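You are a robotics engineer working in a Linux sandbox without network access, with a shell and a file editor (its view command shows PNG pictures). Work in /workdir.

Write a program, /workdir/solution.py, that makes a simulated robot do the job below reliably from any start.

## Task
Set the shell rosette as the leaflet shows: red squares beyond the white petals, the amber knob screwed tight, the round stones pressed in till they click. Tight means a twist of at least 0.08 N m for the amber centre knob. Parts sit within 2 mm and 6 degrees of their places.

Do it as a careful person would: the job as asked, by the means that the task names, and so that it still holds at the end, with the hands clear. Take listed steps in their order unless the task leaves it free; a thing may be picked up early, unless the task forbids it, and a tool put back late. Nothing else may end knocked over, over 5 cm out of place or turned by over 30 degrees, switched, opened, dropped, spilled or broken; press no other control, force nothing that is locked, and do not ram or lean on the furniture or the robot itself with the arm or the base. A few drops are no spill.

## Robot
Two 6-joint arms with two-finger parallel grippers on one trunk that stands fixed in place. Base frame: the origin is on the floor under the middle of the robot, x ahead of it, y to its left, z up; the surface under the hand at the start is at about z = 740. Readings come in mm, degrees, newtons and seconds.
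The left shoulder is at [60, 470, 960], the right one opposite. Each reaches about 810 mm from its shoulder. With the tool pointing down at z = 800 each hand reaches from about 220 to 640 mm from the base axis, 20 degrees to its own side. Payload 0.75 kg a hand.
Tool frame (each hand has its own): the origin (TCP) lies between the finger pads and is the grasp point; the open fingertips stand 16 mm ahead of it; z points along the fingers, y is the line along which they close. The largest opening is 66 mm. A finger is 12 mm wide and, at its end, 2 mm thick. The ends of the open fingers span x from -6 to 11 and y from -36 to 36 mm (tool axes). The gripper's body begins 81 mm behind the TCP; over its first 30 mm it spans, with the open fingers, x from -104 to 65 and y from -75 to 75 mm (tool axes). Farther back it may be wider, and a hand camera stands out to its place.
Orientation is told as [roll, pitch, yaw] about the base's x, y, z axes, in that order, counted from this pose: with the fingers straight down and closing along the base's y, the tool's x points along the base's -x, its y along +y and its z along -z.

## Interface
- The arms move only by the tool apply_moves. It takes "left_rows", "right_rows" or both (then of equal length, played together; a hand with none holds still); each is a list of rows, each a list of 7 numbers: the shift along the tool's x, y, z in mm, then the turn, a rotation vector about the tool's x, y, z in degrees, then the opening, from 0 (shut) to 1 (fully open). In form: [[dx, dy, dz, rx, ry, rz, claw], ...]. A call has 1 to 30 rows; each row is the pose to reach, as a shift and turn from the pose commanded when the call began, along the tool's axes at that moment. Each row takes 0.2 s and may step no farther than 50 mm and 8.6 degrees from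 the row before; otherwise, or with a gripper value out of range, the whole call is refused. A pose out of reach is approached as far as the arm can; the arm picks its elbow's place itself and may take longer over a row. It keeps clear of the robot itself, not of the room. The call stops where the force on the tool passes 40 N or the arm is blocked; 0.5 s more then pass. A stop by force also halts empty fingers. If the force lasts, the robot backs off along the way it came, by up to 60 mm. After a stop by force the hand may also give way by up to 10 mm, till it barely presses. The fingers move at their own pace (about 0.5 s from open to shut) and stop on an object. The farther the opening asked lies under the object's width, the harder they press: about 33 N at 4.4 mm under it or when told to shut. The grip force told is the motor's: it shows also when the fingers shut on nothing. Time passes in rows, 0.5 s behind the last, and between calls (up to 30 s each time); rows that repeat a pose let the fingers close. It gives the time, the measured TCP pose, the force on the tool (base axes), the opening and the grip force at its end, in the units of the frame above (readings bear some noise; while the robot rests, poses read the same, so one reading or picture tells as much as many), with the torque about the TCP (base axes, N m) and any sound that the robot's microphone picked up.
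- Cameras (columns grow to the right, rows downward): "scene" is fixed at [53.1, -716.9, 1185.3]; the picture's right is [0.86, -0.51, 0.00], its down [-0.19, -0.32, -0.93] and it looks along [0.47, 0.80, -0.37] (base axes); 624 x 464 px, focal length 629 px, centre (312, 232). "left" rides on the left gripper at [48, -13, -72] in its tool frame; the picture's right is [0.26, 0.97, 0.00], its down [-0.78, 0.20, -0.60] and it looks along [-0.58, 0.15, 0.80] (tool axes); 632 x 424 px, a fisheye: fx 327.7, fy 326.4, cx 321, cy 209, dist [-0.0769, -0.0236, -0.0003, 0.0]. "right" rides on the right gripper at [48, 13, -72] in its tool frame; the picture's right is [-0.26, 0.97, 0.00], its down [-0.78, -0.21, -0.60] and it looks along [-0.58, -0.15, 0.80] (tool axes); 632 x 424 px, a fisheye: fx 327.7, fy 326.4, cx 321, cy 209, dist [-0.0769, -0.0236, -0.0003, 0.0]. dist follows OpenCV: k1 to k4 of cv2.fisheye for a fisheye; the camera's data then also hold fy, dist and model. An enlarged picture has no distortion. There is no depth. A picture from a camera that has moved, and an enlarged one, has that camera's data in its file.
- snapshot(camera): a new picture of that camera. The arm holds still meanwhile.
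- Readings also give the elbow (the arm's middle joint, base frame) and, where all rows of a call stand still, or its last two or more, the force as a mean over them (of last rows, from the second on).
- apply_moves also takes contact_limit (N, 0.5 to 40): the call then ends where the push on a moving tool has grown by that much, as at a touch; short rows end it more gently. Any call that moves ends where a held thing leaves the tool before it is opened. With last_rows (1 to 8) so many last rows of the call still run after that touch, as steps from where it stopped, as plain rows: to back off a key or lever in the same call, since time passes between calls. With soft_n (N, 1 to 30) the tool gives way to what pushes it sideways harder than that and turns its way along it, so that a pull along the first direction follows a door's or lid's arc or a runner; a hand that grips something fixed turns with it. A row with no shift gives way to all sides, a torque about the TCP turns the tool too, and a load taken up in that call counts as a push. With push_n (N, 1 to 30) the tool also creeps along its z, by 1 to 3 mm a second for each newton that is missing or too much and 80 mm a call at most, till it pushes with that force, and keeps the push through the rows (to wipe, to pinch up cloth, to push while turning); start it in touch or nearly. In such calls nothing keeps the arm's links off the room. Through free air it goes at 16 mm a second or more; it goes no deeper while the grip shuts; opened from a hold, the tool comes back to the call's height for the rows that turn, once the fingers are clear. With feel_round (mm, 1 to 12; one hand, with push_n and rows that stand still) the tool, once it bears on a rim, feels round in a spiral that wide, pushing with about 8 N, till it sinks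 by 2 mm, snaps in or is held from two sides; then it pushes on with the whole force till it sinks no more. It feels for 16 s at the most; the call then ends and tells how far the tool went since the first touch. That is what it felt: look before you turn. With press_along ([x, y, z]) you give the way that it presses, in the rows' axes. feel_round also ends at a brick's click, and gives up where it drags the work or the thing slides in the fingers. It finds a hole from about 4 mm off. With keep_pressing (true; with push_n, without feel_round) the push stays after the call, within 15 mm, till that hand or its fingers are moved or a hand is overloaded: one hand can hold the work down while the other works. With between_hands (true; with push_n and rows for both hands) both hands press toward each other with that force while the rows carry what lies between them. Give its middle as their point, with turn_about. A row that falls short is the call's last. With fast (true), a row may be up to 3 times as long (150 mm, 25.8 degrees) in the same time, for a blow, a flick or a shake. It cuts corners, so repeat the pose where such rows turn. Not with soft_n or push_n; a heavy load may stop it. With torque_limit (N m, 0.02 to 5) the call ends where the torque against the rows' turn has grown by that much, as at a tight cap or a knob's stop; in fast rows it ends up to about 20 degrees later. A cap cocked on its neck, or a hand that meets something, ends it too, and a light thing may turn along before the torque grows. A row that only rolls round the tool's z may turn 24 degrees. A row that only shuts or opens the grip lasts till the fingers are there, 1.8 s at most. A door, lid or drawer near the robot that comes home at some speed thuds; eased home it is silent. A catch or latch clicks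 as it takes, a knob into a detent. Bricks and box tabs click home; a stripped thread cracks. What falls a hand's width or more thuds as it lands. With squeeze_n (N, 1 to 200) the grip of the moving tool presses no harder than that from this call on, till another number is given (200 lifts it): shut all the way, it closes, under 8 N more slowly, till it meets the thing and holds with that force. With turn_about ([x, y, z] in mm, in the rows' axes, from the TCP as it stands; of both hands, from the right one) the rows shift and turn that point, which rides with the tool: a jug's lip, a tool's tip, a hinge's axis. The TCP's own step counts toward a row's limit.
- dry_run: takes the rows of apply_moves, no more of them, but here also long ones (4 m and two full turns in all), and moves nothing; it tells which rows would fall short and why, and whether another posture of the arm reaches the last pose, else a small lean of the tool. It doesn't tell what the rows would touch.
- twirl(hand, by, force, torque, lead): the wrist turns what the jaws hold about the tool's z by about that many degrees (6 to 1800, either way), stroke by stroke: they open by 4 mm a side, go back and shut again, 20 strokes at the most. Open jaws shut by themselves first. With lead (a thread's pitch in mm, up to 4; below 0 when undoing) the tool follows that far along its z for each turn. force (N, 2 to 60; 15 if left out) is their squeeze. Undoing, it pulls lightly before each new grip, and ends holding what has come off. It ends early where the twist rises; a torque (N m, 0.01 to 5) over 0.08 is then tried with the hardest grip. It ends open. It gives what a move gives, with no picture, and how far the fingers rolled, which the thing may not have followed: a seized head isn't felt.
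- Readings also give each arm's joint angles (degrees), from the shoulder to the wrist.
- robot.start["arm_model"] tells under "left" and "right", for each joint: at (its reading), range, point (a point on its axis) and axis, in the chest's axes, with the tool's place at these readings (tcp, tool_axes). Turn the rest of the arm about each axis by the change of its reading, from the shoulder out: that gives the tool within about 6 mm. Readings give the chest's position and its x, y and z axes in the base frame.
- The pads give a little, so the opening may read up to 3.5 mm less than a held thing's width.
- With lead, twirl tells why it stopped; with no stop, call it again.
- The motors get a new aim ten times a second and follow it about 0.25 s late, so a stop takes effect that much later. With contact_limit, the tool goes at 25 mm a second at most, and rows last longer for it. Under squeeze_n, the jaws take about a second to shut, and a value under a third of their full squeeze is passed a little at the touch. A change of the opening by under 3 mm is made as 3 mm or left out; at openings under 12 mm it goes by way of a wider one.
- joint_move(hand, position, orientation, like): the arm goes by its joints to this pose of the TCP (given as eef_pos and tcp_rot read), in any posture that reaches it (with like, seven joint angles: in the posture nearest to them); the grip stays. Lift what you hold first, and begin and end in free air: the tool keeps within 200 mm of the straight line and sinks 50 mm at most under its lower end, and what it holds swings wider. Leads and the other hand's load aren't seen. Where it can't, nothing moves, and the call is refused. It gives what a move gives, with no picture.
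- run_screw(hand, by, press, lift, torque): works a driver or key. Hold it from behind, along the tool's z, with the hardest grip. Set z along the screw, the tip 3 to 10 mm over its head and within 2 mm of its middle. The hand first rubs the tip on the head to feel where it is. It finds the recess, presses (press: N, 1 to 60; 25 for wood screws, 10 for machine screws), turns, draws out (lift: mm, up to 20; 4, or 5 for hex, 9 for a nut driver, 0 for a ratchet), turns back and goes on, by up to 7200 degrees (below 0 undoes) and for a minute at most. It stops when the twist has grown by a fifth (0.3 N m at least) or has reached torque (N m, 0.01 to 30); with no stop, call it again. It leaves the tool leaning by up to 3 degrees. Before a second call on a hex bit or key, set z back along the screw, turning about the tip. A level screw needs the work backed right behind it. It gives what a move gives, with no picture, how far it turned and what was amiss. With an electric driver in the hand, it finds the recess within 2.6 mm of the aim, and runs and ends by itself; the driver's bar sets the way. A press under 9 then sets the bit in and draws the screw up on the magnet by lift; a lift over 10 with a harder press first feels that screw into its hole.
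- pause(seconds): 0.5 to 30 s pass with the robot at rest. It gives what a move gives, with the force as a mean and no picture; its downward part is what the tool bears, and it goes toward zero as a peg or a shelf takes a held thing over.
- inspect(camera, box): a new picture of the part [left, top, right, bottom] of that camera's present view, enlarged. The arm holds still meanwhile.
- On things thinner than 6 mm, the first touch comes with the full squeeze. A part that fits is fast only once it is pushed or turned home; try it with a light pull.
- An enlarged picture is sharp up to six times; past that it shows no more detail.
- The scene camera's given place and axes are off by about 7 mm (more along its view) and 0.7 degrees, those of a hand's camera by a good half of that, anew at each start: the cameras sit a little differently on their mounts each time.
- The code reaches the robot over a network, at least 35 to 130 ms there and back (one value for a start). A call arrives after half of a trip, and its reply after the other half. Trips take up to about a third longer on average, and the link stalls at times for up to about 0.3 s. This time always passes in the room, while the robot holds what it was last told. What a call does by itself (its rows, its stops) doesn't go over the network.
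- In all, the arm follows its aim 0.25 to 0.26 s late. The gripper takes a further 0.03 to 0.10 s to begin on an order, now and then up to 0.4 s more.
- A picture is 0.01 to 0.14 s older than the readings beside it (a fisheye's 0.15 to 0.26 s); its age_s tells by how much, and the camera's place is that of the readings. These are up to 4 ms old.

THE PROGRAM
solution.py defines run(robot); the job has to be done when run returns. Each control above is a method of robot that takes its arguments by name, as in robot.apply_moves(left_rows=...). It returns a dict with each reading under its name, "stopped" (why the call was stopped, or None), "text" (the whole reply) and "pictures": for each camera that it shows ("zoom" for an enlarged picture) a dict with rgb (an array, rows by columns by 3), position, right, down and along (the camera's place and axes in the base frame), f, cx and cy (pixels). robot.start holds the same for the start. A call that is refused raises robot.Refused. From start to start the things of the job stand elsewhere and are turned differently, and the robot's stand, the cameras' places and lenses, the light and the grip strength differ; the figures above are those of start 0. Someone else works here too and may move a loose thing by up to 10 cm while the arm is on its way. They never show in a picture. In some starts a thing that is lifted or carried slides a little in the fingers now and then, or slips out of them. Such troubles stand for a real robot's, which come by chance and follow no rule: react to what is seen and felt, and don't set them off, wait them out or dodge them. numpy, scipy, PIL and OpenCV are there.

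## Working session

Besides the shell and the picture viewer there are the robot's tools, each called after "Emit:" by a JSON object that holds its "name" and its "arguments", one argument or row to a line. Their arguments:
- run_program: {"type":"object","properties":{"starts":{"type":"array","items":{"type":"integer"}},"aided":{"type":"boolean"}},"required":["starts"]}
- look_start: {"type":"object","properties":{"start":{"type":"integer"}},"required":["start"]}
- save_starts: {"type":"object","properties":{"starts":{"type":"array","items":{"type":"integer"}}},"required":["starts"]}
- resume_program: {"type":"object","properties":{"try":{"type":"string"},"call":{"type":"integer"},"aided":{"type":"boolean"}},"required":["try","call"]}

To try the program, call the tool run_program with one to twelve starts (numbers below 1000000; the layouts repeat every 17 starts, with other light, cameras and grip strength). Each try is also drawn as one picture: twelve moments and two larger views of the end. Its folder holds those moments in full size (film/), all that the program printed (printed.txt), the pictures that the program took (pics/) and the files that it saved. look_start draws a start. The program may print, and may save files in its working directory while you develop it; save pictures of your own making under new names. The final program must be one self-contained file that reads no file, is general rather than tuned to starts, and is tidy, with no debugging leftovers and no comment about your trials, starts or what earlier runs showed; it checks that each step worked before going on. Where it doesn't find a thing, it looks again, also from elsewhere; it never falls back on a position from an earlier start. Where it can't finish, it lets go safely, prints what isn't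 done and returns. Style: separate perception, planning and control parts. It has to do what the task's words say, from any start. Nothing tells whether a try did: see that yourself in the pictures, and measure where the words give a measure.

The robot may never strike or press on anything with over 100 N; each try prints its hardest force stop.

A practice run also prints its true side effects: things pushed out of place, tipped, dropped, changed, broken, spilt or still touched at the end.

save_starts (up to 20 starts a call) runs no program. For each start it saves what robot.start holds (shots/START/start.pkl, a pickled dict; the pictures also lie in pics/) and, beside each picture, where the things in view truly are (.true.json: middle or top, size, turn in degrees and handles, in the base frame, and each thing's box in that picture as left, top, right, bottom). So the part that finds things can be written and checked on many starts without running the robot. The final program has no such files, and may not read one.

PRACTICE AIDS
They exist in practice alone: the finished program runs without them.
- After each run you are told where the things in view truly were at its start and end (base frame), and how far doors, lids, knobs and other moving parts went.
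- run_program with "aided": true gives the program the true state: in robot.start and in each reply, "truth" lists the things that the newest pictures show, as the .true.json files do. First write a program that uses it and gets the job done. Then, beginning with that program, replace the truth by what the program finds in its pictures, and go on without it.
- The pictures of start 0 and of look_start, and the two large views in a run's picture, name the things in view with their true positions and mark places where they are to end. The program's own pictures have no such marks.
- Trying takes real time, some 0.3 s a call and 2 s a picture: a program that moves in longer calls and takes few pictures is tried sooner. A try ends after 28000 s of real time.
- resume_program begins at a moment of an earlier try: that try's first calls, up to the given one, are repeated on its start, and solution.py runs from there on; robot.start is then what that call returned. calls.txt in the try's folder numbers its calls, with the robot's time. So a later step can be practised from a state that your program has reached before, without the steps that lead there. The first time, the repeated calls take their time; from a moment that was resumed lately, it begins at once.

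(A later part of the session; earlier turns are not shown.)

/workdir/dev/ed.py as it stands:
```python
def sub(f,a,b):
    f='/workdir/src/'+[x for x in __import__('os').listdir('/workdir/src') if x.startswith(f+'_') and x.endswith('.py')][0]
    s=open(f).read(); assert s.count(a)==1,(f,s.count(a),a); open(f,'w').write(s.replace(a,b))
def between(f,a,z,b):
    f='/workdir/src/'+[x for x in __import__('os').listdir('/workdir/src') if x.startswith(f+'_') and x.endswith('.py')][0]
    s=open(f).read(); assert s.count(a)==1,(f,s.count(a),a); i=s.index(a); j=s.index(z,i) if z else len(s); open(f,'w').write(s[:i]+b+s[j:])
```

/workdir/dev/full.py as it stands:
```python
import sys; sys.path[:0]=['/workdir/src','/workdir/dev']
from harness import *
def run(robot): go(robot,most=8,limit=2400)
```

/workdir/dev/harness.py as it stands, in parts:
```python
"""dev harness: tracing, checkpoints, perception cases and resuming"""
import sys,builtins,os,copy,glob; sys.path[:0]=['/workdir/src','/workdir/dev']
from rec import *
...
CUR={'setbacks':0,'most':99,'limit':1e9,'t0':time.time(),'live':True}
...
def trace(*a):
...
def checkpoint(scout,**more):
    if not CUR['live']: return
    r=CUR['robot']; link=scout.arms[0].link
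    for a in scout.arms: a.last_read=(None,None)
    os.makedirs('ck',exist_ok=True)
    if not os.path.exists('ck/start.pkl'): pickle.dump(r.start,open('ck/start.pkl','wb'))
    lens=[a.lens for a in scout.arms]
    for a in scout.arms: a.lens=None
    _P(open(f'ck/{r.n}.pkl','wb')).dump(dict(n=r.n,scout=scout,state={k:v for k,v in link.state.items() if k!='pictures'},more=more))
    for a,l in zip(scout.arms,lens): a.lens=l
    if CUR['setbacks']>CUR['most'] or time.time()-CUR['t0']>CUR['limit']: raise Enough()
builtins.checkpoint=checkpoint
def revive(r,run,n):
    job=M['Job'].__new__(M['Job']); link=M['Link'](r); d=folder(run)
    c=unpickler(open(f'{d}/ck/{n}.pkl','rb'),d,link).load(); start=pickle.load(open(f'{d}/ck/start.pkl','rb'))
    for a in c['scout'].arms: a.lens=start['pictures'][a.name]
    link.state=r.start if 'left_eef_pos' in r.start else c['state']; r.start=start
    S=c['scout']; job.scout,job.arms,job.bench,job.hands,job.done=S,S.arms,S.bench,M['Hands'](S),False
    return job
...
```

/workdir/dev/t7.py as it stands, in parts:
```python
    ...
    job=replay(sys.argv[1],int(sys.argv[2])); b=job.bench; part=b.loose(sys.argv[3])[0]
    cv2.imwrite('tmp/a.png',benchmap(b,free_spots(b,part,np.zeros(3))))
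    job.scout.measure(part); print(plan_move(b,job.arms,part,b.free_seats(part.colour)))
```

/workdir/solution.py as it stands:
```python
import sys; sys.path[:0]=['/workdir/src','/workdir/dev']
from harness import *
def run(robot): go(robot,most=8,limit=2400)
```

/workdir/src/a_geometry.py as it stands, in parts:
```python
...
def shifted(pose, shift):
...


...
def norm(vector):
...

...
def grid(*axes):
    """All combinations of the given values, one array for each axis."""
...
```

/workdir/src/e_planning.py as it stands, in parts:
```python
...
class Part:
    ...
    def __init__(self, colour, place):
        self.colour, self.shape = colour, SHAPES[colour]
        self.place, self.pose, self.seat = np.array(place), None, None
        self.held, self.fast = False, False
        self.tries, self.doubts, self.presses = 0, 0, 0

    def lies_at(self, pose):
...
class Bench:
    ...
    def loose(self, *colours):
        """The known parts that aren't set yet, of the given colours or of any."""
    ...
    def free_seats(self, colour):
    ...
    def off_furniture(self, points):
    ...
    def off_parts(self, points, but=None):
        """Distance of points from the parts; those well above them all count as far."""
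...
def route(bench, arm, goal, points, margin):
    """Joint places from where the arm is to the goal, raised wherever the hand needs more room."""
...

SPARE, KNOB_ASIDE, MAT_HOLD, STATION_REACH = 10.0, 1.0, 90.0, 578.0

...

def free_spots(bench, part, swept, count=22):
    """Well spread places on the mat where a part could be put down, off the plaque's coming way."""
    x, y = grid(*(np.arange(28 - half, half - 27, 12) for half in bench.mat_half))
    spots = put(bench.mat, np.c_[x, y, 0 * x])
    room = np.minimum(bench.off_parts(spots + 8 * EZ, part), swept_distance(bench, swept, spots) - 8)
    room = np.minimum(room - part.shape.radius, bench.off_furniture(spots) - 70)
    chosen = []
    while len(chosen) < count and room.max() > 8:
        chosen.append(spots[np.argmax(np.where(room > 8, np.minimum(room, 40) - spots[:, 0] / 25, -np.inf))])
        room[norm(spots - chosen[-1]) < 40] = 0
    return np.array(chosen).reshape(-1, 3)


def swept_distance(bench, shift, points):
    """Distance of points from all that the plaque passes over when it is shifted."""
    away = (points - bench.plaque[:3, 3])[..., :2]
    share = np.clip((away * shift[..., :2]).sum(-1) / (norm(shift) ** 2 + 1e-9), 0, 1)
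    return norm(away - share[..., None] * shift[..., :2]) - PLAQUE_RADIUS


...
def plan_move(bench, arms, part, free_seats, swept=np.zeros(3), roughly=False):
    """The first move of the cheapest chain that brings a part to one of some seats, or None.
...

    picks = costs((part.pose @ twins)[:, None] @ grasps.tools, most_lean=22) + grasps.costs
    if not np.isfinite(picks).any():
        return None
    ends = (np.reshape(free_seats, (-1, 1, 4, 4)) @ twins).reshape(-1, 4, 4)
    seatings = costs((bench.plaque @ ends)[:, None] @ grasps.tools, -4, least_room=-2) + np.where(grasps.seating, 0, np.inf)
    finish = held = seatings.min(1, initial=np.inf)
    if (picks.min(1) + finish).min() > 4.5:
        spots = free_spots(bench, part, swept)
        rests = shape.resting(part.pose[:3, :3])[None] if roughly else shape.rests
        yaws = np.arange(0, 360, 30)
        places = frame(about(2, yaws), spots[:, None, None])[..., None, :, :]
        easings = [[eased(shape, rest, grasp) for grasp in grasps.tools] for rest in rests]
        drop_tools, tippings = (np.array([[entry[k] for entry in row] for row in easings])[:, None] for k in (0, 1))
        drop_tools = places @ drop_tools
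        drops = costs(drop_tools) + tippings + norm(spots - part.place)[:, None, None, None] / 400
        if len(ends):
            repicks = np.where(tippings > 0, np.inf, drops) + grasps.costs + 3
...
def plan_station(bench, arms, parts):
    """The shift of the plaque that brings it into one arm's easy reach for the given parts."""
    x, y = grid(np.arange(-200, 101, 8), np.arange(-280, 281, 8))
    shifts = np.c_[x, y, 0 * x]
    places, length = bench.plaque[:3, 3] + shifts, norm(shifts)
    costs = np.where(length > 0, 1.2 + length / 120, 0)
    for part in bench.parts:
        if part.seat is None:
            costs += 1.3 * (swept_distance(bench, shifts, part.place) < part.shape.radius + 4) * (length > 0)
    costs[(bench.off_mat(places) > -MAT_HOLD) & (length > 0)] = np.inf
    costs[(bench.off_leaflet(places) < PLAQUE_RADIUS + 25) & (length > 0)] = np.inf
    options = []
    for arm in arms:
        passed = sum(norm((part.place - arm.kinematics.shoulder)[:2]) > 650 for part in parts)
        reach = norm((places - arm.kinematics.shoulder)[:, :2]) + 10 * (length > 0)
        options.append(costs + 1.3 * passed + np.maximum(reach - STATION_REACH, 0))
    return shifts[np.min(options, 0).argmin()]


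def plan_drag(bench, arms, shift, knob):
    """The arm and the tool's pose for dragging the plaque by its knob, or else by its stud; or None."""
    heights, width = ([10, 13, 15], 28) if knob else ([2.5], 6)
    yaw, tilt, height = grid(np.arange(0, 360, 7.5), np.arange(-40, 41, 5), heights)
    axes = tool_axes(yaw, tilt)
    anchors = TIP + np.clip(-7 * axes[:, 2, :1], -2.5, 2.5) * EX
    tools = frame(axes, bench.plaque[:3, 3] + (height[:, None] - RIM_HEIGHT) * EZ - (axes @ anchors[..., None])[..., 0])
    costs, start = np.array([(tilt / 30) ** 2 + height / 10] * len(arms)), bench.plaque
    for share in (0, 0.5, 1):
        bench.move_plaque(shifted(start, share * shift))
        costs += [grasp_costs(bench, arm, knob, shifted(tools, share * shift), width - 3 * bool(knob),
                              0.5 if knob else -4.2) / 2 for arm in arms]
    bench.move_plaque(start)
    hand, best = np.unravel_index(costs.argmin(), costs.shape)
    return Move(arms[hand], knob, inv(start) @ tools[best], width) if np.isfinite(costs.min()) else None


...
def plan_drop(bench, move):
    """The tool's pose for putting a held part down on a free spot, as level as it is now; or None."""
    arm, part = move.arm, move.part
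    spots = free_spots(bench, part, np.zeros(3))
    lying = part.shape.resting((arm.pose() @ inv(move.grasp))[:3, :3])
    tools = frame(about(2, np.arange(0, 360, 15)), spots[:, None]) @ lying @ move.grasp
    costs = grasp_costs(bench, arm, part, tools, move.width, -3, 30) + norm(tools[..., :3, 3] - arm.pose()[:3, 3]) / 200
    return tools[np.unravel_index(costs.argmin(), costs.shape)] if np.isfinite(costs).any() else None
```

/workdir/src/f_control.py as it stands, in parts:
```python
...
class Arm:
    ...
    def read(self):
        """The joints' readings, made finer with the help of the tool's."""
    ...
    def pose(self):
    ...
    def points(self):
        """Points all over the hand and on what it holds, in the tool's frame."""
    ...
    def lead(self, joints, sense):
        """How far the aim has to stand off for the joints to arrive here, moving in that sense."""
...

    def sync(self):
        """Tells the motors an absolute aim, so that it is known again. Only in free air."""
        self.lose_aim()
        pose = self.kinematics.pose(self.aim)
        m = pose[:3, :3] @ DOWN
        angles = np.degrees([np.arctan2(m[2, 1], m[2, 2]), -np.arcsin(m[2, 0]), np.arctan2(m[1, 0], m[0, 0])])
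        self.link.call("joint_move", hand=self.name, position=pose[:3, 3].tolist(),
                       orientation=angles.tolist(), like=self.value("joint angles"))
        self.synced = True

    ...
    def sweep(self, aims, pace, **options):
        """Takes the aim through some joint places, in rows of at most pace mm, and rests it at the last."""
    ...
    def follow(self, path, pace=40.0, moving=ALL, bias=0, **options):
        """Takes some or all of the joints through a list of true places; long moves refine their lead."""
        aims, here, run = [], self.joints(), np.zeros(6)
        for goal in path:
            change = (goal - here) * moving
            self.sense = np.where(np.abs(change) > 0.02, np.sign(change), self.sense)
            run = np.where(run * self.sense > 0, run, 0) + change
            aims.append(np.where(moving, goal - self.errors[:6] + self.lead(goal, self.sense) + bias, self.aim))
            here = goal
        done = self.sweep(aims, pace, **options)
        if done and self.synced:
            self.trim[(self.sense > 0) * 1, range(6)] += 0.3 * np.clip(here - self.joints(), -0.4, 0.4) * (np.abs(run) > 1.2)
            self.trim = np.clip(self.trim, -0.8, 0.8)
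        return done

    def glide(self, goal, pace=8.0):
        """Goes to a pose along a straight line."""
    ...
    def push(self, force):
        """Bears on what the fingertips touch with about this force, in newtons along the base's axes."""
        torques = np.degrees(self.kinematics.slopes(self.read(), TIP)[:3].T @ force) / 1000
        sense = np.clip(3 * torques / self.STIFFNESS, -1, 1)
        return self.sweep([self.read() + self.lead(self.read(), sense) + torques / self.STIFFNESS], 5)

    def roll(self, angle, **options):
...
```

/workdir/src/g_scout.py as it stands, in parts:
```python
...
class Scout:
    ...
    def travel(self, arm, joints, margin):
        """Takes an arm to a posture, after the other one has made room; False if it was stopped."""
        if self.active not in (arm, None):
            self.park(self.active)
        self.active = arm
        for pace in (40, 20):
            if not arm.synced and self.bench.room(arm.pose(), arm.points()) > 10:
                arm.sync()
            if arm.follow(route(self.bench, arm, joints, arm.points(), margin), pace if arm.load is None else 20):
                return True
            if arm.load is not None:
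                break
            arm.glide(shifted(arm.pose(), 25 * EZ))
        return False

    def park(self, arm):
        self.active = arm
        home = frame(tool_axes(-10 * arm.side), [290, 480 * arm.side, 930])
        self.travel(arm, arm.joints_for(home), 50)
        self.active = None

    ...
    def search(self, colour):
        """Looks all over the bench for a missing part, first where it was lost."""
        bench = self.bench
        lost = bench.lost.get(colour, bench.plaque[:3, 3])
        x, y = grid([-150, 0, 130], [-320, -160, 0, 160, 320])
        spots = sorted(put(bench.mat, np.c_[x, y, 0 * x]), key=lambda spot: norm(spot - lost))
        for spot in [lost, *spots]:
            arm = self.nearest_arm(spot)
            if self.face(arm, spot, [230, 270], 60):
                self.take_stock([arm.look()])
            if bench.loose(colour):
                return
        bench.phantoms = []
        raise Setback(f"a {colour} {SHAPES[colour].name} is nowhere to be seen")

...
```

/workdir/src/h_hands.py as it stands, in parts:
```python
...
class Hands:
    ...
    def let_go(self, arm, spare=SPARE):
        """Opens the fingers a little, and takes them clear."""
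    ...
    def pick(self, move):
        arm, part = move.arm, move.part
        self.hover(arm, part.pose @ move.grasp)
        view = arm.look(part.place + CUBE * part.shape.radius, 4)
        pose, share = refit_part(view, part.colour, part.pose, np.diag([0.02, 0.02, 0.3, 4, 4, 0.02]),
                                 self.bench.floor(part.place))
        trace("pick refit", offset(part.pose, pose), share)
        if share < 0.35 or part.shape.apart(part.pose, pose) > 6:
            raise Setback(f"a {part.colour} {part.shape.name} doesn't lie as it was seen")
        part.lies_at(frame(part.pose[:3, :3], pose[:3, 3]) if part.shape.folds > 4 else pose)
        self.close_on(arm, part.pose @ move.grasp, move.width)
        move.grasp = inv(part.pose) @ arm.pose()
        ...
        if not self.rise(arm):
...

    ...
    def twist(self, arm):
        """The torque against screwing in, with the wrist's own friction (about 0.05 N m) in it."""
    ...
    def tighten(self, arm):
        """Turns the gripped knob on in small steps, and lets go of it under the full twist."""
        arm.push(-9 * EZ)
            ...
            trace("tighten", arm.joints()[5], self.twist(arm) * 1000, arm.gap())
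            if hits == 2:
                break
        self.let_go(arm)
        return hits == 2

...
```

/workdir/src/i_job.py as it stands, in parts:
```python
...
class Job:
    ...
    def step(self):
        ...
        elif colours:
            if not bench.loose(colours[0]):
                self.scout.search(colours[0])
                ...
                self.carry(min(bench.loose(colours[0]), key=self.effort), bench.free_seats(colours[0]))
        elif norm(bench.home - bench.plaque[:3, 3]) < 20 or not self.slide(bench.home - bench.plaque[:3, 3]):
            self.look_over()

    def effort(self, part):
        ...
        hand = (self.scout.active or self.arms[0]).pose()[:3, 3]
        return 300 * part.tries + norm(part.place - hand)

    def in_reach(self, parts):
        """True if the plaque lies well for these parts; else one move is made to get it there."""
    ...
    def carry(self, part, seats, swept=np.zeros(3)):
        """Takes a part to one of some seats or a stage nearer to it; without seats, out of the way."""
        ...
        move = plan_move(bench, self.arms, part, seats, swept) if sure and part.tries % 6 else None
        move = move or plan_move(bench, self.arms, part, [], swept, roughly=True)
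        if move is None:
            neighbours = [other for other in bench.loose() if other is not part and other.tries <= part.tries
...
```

View /workdir/tmp/a.png

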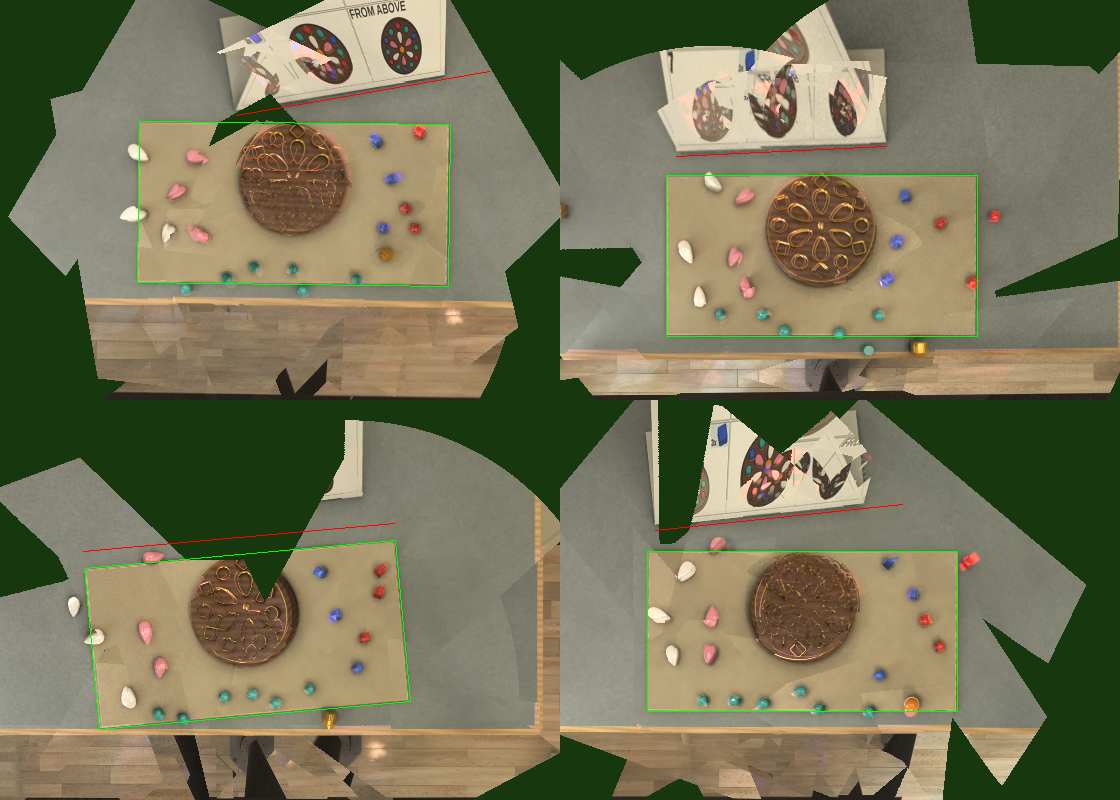

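```bash
cd /workdir/dev; cat > /tmp/e.py <<'E'
from ed import *
import re
# A: aim watchdog
sub('f','''    def sync(self):''','''    def adrift(self):
        """Whether the joints rest farther from their aim than friction explains."""
        joints = self.read()
        play = (self.lead(joints, 1) - self.lead(joints, -1)) / 2
        return (np.abs(self.aim - joints - self.lead(joints, 0)) > play + 1.3).any()

    def sync(self):''')
sub('f','''        if done and self.synced:
''','''        if done and self.synced and not self.adrift():
''')
sub('f','''        return self.sweep([self.read() + self.lead(self.read(), sense) + torques / self.STIFFNESS], 5)
''','''        aim = self.read() + self.lead(self.read(), sense) + torques / self.STIFFNESS
        return self.sweep([np.r_[aim[:5], self.aim[5]]], 5)
''')
between('g','        for pace in (40, 20):','    def park','''        for pace in (40, 20, 20):
            if (arm.adrift() or not arm.synced) and self.bench.room(arm.pose(), arm.points()) > 5:
                trace("sync", arm.synced, arm.aim - arm.read())
                arm.sync()
            if arm.follow(route(self.bench, arm, joints, arm.points(), margin), pace if arm.load is None else 20):
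                if not arm.adrift():
                    return True
            elif arm.load is None:
                arm.glide(shifted(arm.pose(), 25 * EZ))
            else:
                break
        return False

''')
sub('h','''            if hits == 2:
                break
        self.let_go(arm)''','''            if hits == 2:
                break
        arm.push(0 * EZ)
        self.let_go(arm)''')
sub('h','"""Turns the gripped knob on in small steps, and lets go of it under the full twist."""','"""Turns the gripped knob on in small steps; True once it has borne the full twist."""')
# B: stranded parts
sub('e','''        self.held, self.fast = False, False
        self.tries, self.doubts, self.presses = 0, 0, 0
''','''        self.held, self.fast, self.stranded = False, False, False
        self.tries, self.doubts, self.presses = 0, 0, 0

    def __str__(self):
        return f"the {self.colour} {self.shape.name}"
''')
between('e','def free_spots(','def swept_distance','''def free_spots(bench, arms, part, swept, count=24):
    """Well spread places on the mat where a part could be put down, off the plaque's coming way.

    Those that all the given arms reach come first, and lie closer together.
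    """
    x, y = grid(*(np.arange(24 - half, half - 23, 8) for half in bench.mat_half))
    spots = put(bench.mat, np.c_[x, y, 0 * x])
    room = np.minimum(bench.off_parts(spots + 8 * EZ, part), swept_distance(bench, swept, spots) - 8)
    room = np.minimum(room - part.shape.radius, bench.off_furniture(spots) - 70)
    shared = np.all([within_reach(arm, spots) for arm in arms], 0)
    worth = np.where(room > 8, np.minimum(room, 40) - spots[:, 0] / 25 + 30 * shared, -np.inf)
    chosen = []
    while len(chosen) < count and np.isfinite(worth.max()):
        chosen.append(spots[worth.argmax()])
        worth[norm(spots - chosen[-1]) < np.where(shared & (len(chosen) < 8), 28, 45)] = -np.inf
    return np.array(chosen).reshape(-1, 3)


def within_reach(arm, places):
    return norm((places - arm.kinematics.shoulder)[..., :2]) < PICK_REACH


''')
sub('e','SPARE, KNOB_ASIDE, MAT_HOLD, STATION_REACH = 10.0, 1.0, 90.0, 578.0','SPARE, KNOB_ASIDE, MAT_HOLD, STATION_REACH, PICK_REACH = 10.0, 1.0, 90.0, 578.0, 650.0')
sub('e','''        spots = free_spots(bench, part, swept)
''','''        spots = free_spots(bench, arms, part, swept)
        spots = spots[norm(spots - part.place) > 30 * roughly]
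''')
sub('e','spots = free_spots(bench, part, np.zeros(3))','spots = free_spots(bench, [arm], part, np.zeros(3))')
between('e','    options = []\n    for arm in arms:','def plan_drag','''    options = []
    for arm in arms:
        reach = norm((places - arm.kinematics.shoulder)[:, :2]) + 10 * (length > 0)
        passing = sum(1.3 * (not within_reach(arm, part.place))
                      + 20 * (part.stranded and part.place[1] * arm.side < 0) for part in parts)
        options.append(costs + passing + np.maximum(reach - STATION_REACH, 0))
    return shifts[np.min(options, 0).argmin()]


''')
sub('e','''    """The shift of the plaque that brings it into one arm's easy reach for the given parts."""''','''    """The shift of the plaque that brings it into one arm's easy reach for the given parts.

    Parts beyond that arm's reach have to be passed to it, which can't be done with stranded ones.
    """''')
between('i','''            if not bench.loose(colours[0]):''','''        elif norm(bench.home''','''            part = min(bench.loose(colours[0]), key=self.effort, default=None)
            if part is None:
                self.scout.search(colours[0])
            elif self.in_reach([part] if part.stranded else [p for p in bench.loose(*self.TEAMS[part.colour]) if not p.stranded]):
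                self.carry(part, bench.free_seats(part.colour))
''')
sub('i','return 300 * part.tries + norm(part.place - hand)','return 300 * part.tries + norm(part.place - hand) * (not part.stranded)')
sub('i','''        move = move or plan_move(bench, self.arms, part, [], swept, roughly=True)
''','''        if move is None and sure and seats and not part.stranded:
            part.stranded = True
            return
        move = move or plan_move(bench, self.arms, part, [], swept, roughly=True)
''')
import os
for f in os.listdir('/workdir/src'):
    if f.endswith('.py'):
        s=open('/workdir/src/'+f).read()
        s=s.replace('a {part.colour} {part.shape.name}','{part}').replace('f"a {colour} {SHAPES[colour].name} is','f"the next {colour} {SHAPES[colour].name} is')
        open('/workdir/src/'+f,'w').write(s)
E
PYTHONPATH=. python3 /tmp/e.py; cd ..; grep -n "{part}" src/*.py | cut -c1-150
python3 - <<'E'
import re
s=open('/workdir/dev/harness.py').read()
s=s.replace("""    if CUR['setbacks']>CUR['most'] or""","""    done=sum(1+p.fast for p in scout.bench.parts if p.seat is not None)
    CUR['idle']=0 if done!=CUR.get('done') else CUR['idle']+1; CUR['done']=done
    if CUR['idle']>16 or CUR['setbacks']>CUR['most'] or""")
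s=s.replace("""    S=c['scout'];""","""    for p in c['scout'].bench.parts+c['scout'].bench.phantoms: vars(p).setdefault('stranded',False)
    S=c['scout'];""")
open('/workdir/dev/harness.py','w').write(s)
E
sed -i 's/free_spots(b,part/free_spots(b,job.arms,part/' dev/t7.py; python3 dev/t7.py 025_start12 161 amber
```

```text
src/g_scout.py:226:                    raise Setback(f"{part} isn't where it was seen")
src/h_hands.py:55:            raise Setback(f"{part} doesn't lie as it was seen")
src/h_hands.py:62:            raise Setback(f"{part} slipped from the fingers")
src/h_hands.py:76:            raise Setback(f"{part} sits badly in the fingers")
src/h_hands.py:104:                raise Setback(f"{part} can't be set as it is held")
src/h_hands.py:114:                raise Setback(f"{part} slipped from the fingers")
src/h_hands.py:118:        raise Setback(f"{part} doesn't go in")
src/h_hands.py:132:            raise Setback(f"{part} doesn't sit in its setting")
src/h_hands.py:161:            raise Setback(f"{part} doesn't go home")
src/i_job.py:100:            raise Setback(f"it isn't clear how {part} lies")
src/i_job.py:111:                raise Setback(f"there is no way to grip {part}")
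src/i_job.py:136:            raise Setback(f"{part} can't be reached to press it")
src/i_job.py:158:        missing += [f"{part} to fasten" for part in self.unfastened()]
 162 sync True [2.4 -8.5 11.5 -5.6 -10.3 -12.7]Traceback (most recent call last):
  File "/workdir/dev/t7.py", line 17, in <module>
    job.scout.measure(part); print(plan_move(b,job.arms,part,b.free_seats(part.colour)))
    ~~~~~~~~~~~~~~~~~^^^^^^
  File "/workdir/src/g_scout.py", line 217, in measure
    if not self.face(arm, part.place, [135, 170], 14, wish):
           ~~~~~~~~~^^^^^^^^^^^^^^^^^^^^^^^^^^^^^^^^^^^^^^^
  File "/workdir/src/g_scout.py", line 48, in face
    return self.travel(arm, joints[np.argmin(costs + wish(joints, lines))], min(margin, 60))
           ~~~~~~~~~~~^^^^^^^^^^^^^^^^^^^^^^^^^^^^^^^^^^^^^^^^^^^^^^^^^^^^^^^^^^^^^^^^^^^^^^
  File "/workdir/src/g_scout.py", line 22, in travel
    arm.sync()
    ~~~~~~~~^^
  File "/workdir/src/f_control.py", line 115, in sync
    self.link.call("joint_move", hand=self.name, position=pose[:3, 3].tolist(),
    ~~~~~~~~~~~~~~^^^^^^^^^^^^^^^^^^^^^^^^^^^^^^^^^^^^^^^^^^^^^^^^^^^^^^^^^^^^^
                   orientation=angles.tolist(), like=self.value("joint angles"))
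                   ^^^^^^^^^^^^^^^^^^^^^^^^^^^^^^^^^^^^^^^^^^^^^^^^^^^^^^^^^^^^^
  File "/workdir/src/f_control.py", line 23, in call
    reply = getattr(self.robot, name)(**arguments)
  File "/workdir/dev/rec.py", line 27, in g
    s.n+=1; n,k,r=s.log[s.n]; assert n==name,(s.n,n,name)
                                     ^^^^^^^
AssertionError: (163, 'inspect', 'joint_move')
```

View /workdir/tmp/a.png

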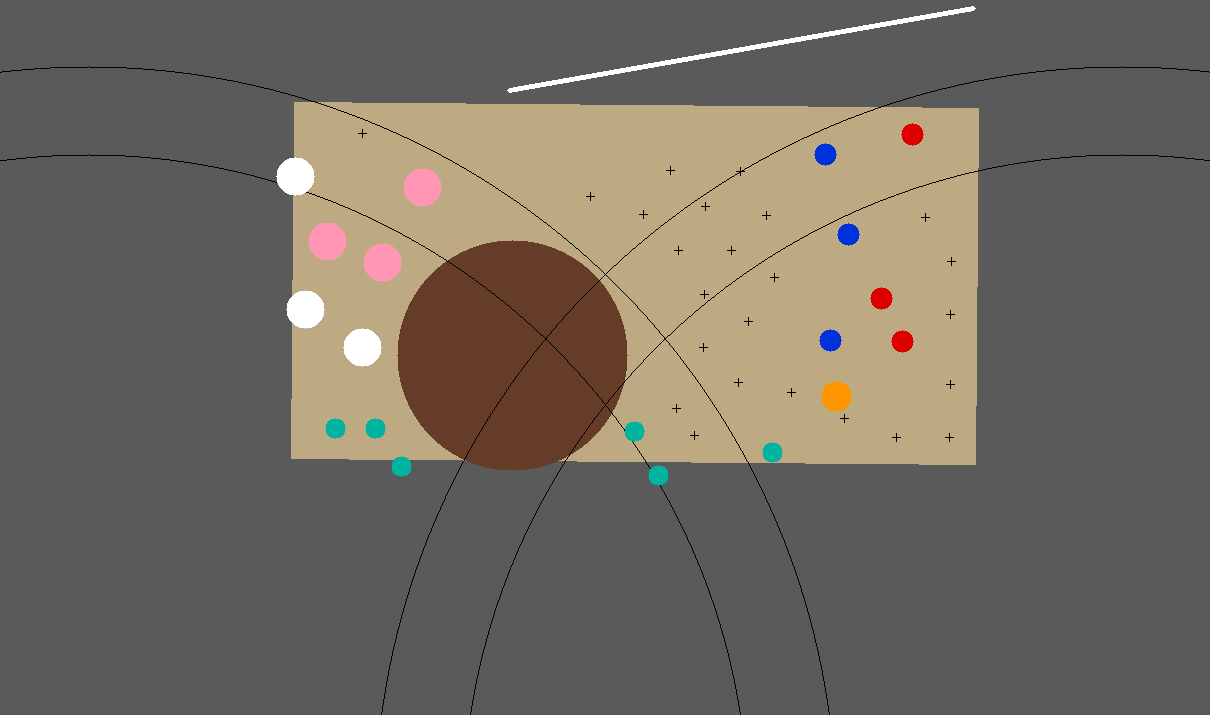

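```bash
cd /workdir; cat dev/t5.py; python3 dev/t5.py 025_start12 150 168; sed -n 54,64p runs/025_start12/trace.txt
```

```text
from harness import *
globals().update({k:v for k,v in M.items() if not k.startswith('__')})
send=Arm.send
R=sys.argv[1]; lo,hi=int(sys.argv[2]),int(sys.argv[3])
def mysend(s,aims,**o):
    ok=send(s,aims,**o); n=CUR['robot'].n
    if lo<=n<=hi: print('   ',n,s.read(),s.aim-s.read(),offset(s.kinematics.pose(s.read()),s.kinematics.pose(s.aim)),s.synced,s.value('ft_force'),s.gap())
    if n>=hi: raise Enough
    return ok
Arm.send=mysend
n=max(int(f[:-4]) for f in os.listdir(folder(R)+'/ck') if f[0].isdigit() and int(f[:-4])<lo)
job=replay(R,n); CUR['quiet']=True
try:
    while 1: job.step()
except Enough: pass
    150 [40.7 57.9 53.   3.3 33.8 -9.7] [ 0.1 -0.4 -0.2 -0.3 -0.1  0.3] [ 1.   2.2  6.3  0.3 -0.6  0. ] True [1.4, 0.8, 3.3] 13.5
    151 [40.8 58.9 53.1  3.4 33.  -9.1] [ 0.1 -0.3 -0.2  0.2 -0.7 -0.1] [ 2.3  3.5  6.5  0.9 -0.9  0.1] True [-9.4, -8.8, 5.9] 13.5
    152 [40.8 59.  53.1  3.2 32.2 -9.5] [ 0.1 -0.4 -0.3 -0.3 -0.3  0. ] [ 2.3  2.3  7.   0.4 -0.9  0.1] True [-7.4, -5.4, 3.5] 13.5
    153 [40.8 59.1 53.1  3.2 32.  -9.5] [ 0.  -0.4 -0.3 -0.2 -0.1  0. ] [ 2.2  2.   7.1  0.4 -0.8  0.1] True [1.7, 0.6, 8.0] 5.1
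    155 [ 55.1  62.5  45.9 -11.7  36.7  14.9] [ 1.1 -0.5 -0.7 -0.1  0.2  0.6] [-7.9 11.1 10.7  1.1 -0.4  0.6] True [-8.7, -18.9, 3.0] 5.1
    156 [ 56.4  62.9  45.  -12.9  37.7  17.2] [ 1.1 -0.7 -0.2  0.1 -0.5  0.2] [-9.2 11.7 10.9  1.3 -0.5  1. ] True [3.1, -3.3, 3.9] 5.1
    157 [ 56.4  62.9  44.9 -12.9  38.3  17.4] [ 0.1 -1.7 -0.2 -0.1 -0.7  0. ] [ 2.9  7.3 23.7  2.2 -1.4  0.3] True [-9.3, -15.2, -2.3] 5.1
    158 [ 56.4  62.9  44.8 -13.   38.   17.4] [ 0.1 -1.7 -0.2 -0.  -0.4  0.1] [ 2.6  6.3 22.9  1.9 -1.2  0.1] True [4.6, 7.0, -1.3] 13.2
    159 [ 56.7  60.6  44.2 -12.4  40.9  16.8] [ 0.1 -3.1 -0.3  0.1 -0.3 -0.3] [ 3.8  8.  40.4  3.  -2.1  0.4] True [6.0, 11.3, -4.3] 13.2
    160 [ 56.7  60.6  44.2 -12.2  40.8  16.3] [ 0.1 -3.  -0.3 -0.1 -0.3  0.2] [ 4.   7.6 39.6  3.  -2.   0. ] True [11.2, 16.5, -4.0] 66.0
    162 [ 45.3  46.4  67.3 -20.2  83.5  48.8] [-0.1 -2.9  0.3 -0.2  0.2  0.2] [ 3.9  1.4 23.2  1.5 -1.9 -0.3] True [9.9, 10.7, -4.4] 66.0
    164 [ 35.7  34.6  91.4  -2.2  53.4 -10.7] [  8.7  14.  -28.2 -23.8  24.1  40.7] [ 49.4  35.4  26.9 -18.7 -16.2 -25.2] True [7.7, 5.7, -3.3] 66.0
 144 ==== drag [-104.0 112.0 0.0] right 35.00
 149 plaque [-0.4 -0.5 -0.1 -0.1 -0.0 0.1]
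 150 settled 0 [-0.3 -0.3 0.0] -2.18
 152 settled 2 [0.2 0.3 0.0] -0.57
 153 shut 5.10 6 [0.2 0.4 -0.7]
 157 dragged [-0.7 -0.2 -0.8] 5.10 [-9.3 -15.2 -2.3]
 161 plaque [-0.3 -0.2 -0.5 -0.1 0.0 0.1]
 161 ==== amber [439.9 -210.6 764.1] 0 1
 163 measure amber 1 0.65 0.15 [439.6 -211.9 750.0] [0.0 -0.0 1.0] 0.00
 163 plan right False tilt 0.00 0.00
 165 pick refit [0.8 1.3 0.4 -0.0 0.0 0.4] 0.57Traceback (most recent call last):
  File "/workdir/dev/t5.py", line 14, in <module>
    while 1: job.step()
             ~~~~~~~~^^
  File "/workdir/src/i_job.py", line 54, in step
    elif self.in_reach([part] if part.stranded else [p for p in bench.loose(*self.TEAMS[part.colour]) if not p.stranded]):
         ~~~~~~~~~~~~~^^^^^^^^^^^^^^^^^^^^^^^^^^^^^^^^^^^^^^^^^^^^^^^^^^^^^^^^^^^^^^^^^^^^^^^^^^^^^^^^^^^^^^^^^^^^^^^^^^^
  File "/workdir/src/i_job.py", line 74, in in_reach
    self.carry(min(in_the_way, key=self.effort), [], shift)
    ~~~~~~~~~~^^^^^^^^^^^^^^^^^^^^^^^^^^^^^^^^^^^^^^^^^^^^^
  File "/workdir/src/i_job.py", line 94, in carry
    sure = self.scout.measure(part)
  File "/workdir/src/g_scout.py", line 217, in measure
    if not self.face(arm, part.place, [135, 170], 14, wish):
           ~~~~~~~~~^^^^^^^^^^^^^^^^^^^^^^^^^^^^^^^^^^^^^^^
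  File "/workdir/src/g_scout.py", line 48, in face
    return self.travel(arm, joints[np.argmin(costs + wish(joints, lines))], min(margin, 60))
           ~~~~~~~~~~~^^^^^^^^^^^^^^^^^^^^^^^^^^^^^^^^^^^^^^^^^^^^^^^^^^^^^^^^^^^^^^^^^^^^^^
  File "/workdir/src/g_scout.py", line 22, in travel
    arm.sync()
    ~~~~~~~~^^
  File "/workdir/src/f_control.py", line 115, in sync
    self.link.call("joint_move", hand=self.name, position=pose[:3, 3].tolist(),
    ~~~~~~~~~~~~~~^^^^^^^^^^^^^^^^^^^^^^^^^^^^^^^^^^^^^^^^^^^^^^^^^^^^^^^^^^^^^
                   orientation=angles.tolist(), like=self.value("joint angles"))
                   ^^^^^^^^^^^^^^^^^^^^^^^^^^^^^^^^^^^^^^^^^^^^^^^^^^^^^^^^^^^^^
  File "/workdir/src/f_control.py", line 23, in call
    reply = getattr(self.robot, name)(**arguments)
  File "/workdir/dev/rec.py", line 27, in g
    s.n+=1; n,k,r=s.log[s.n]; assert n==name,(s.n,n,name)
                                     ^^^^^^^
AssertionError: (165, 'inspect', 'joint_move')
```

```bash
cd /workdir; cp dev/full.py solution.py
```

```text
(no output)
```

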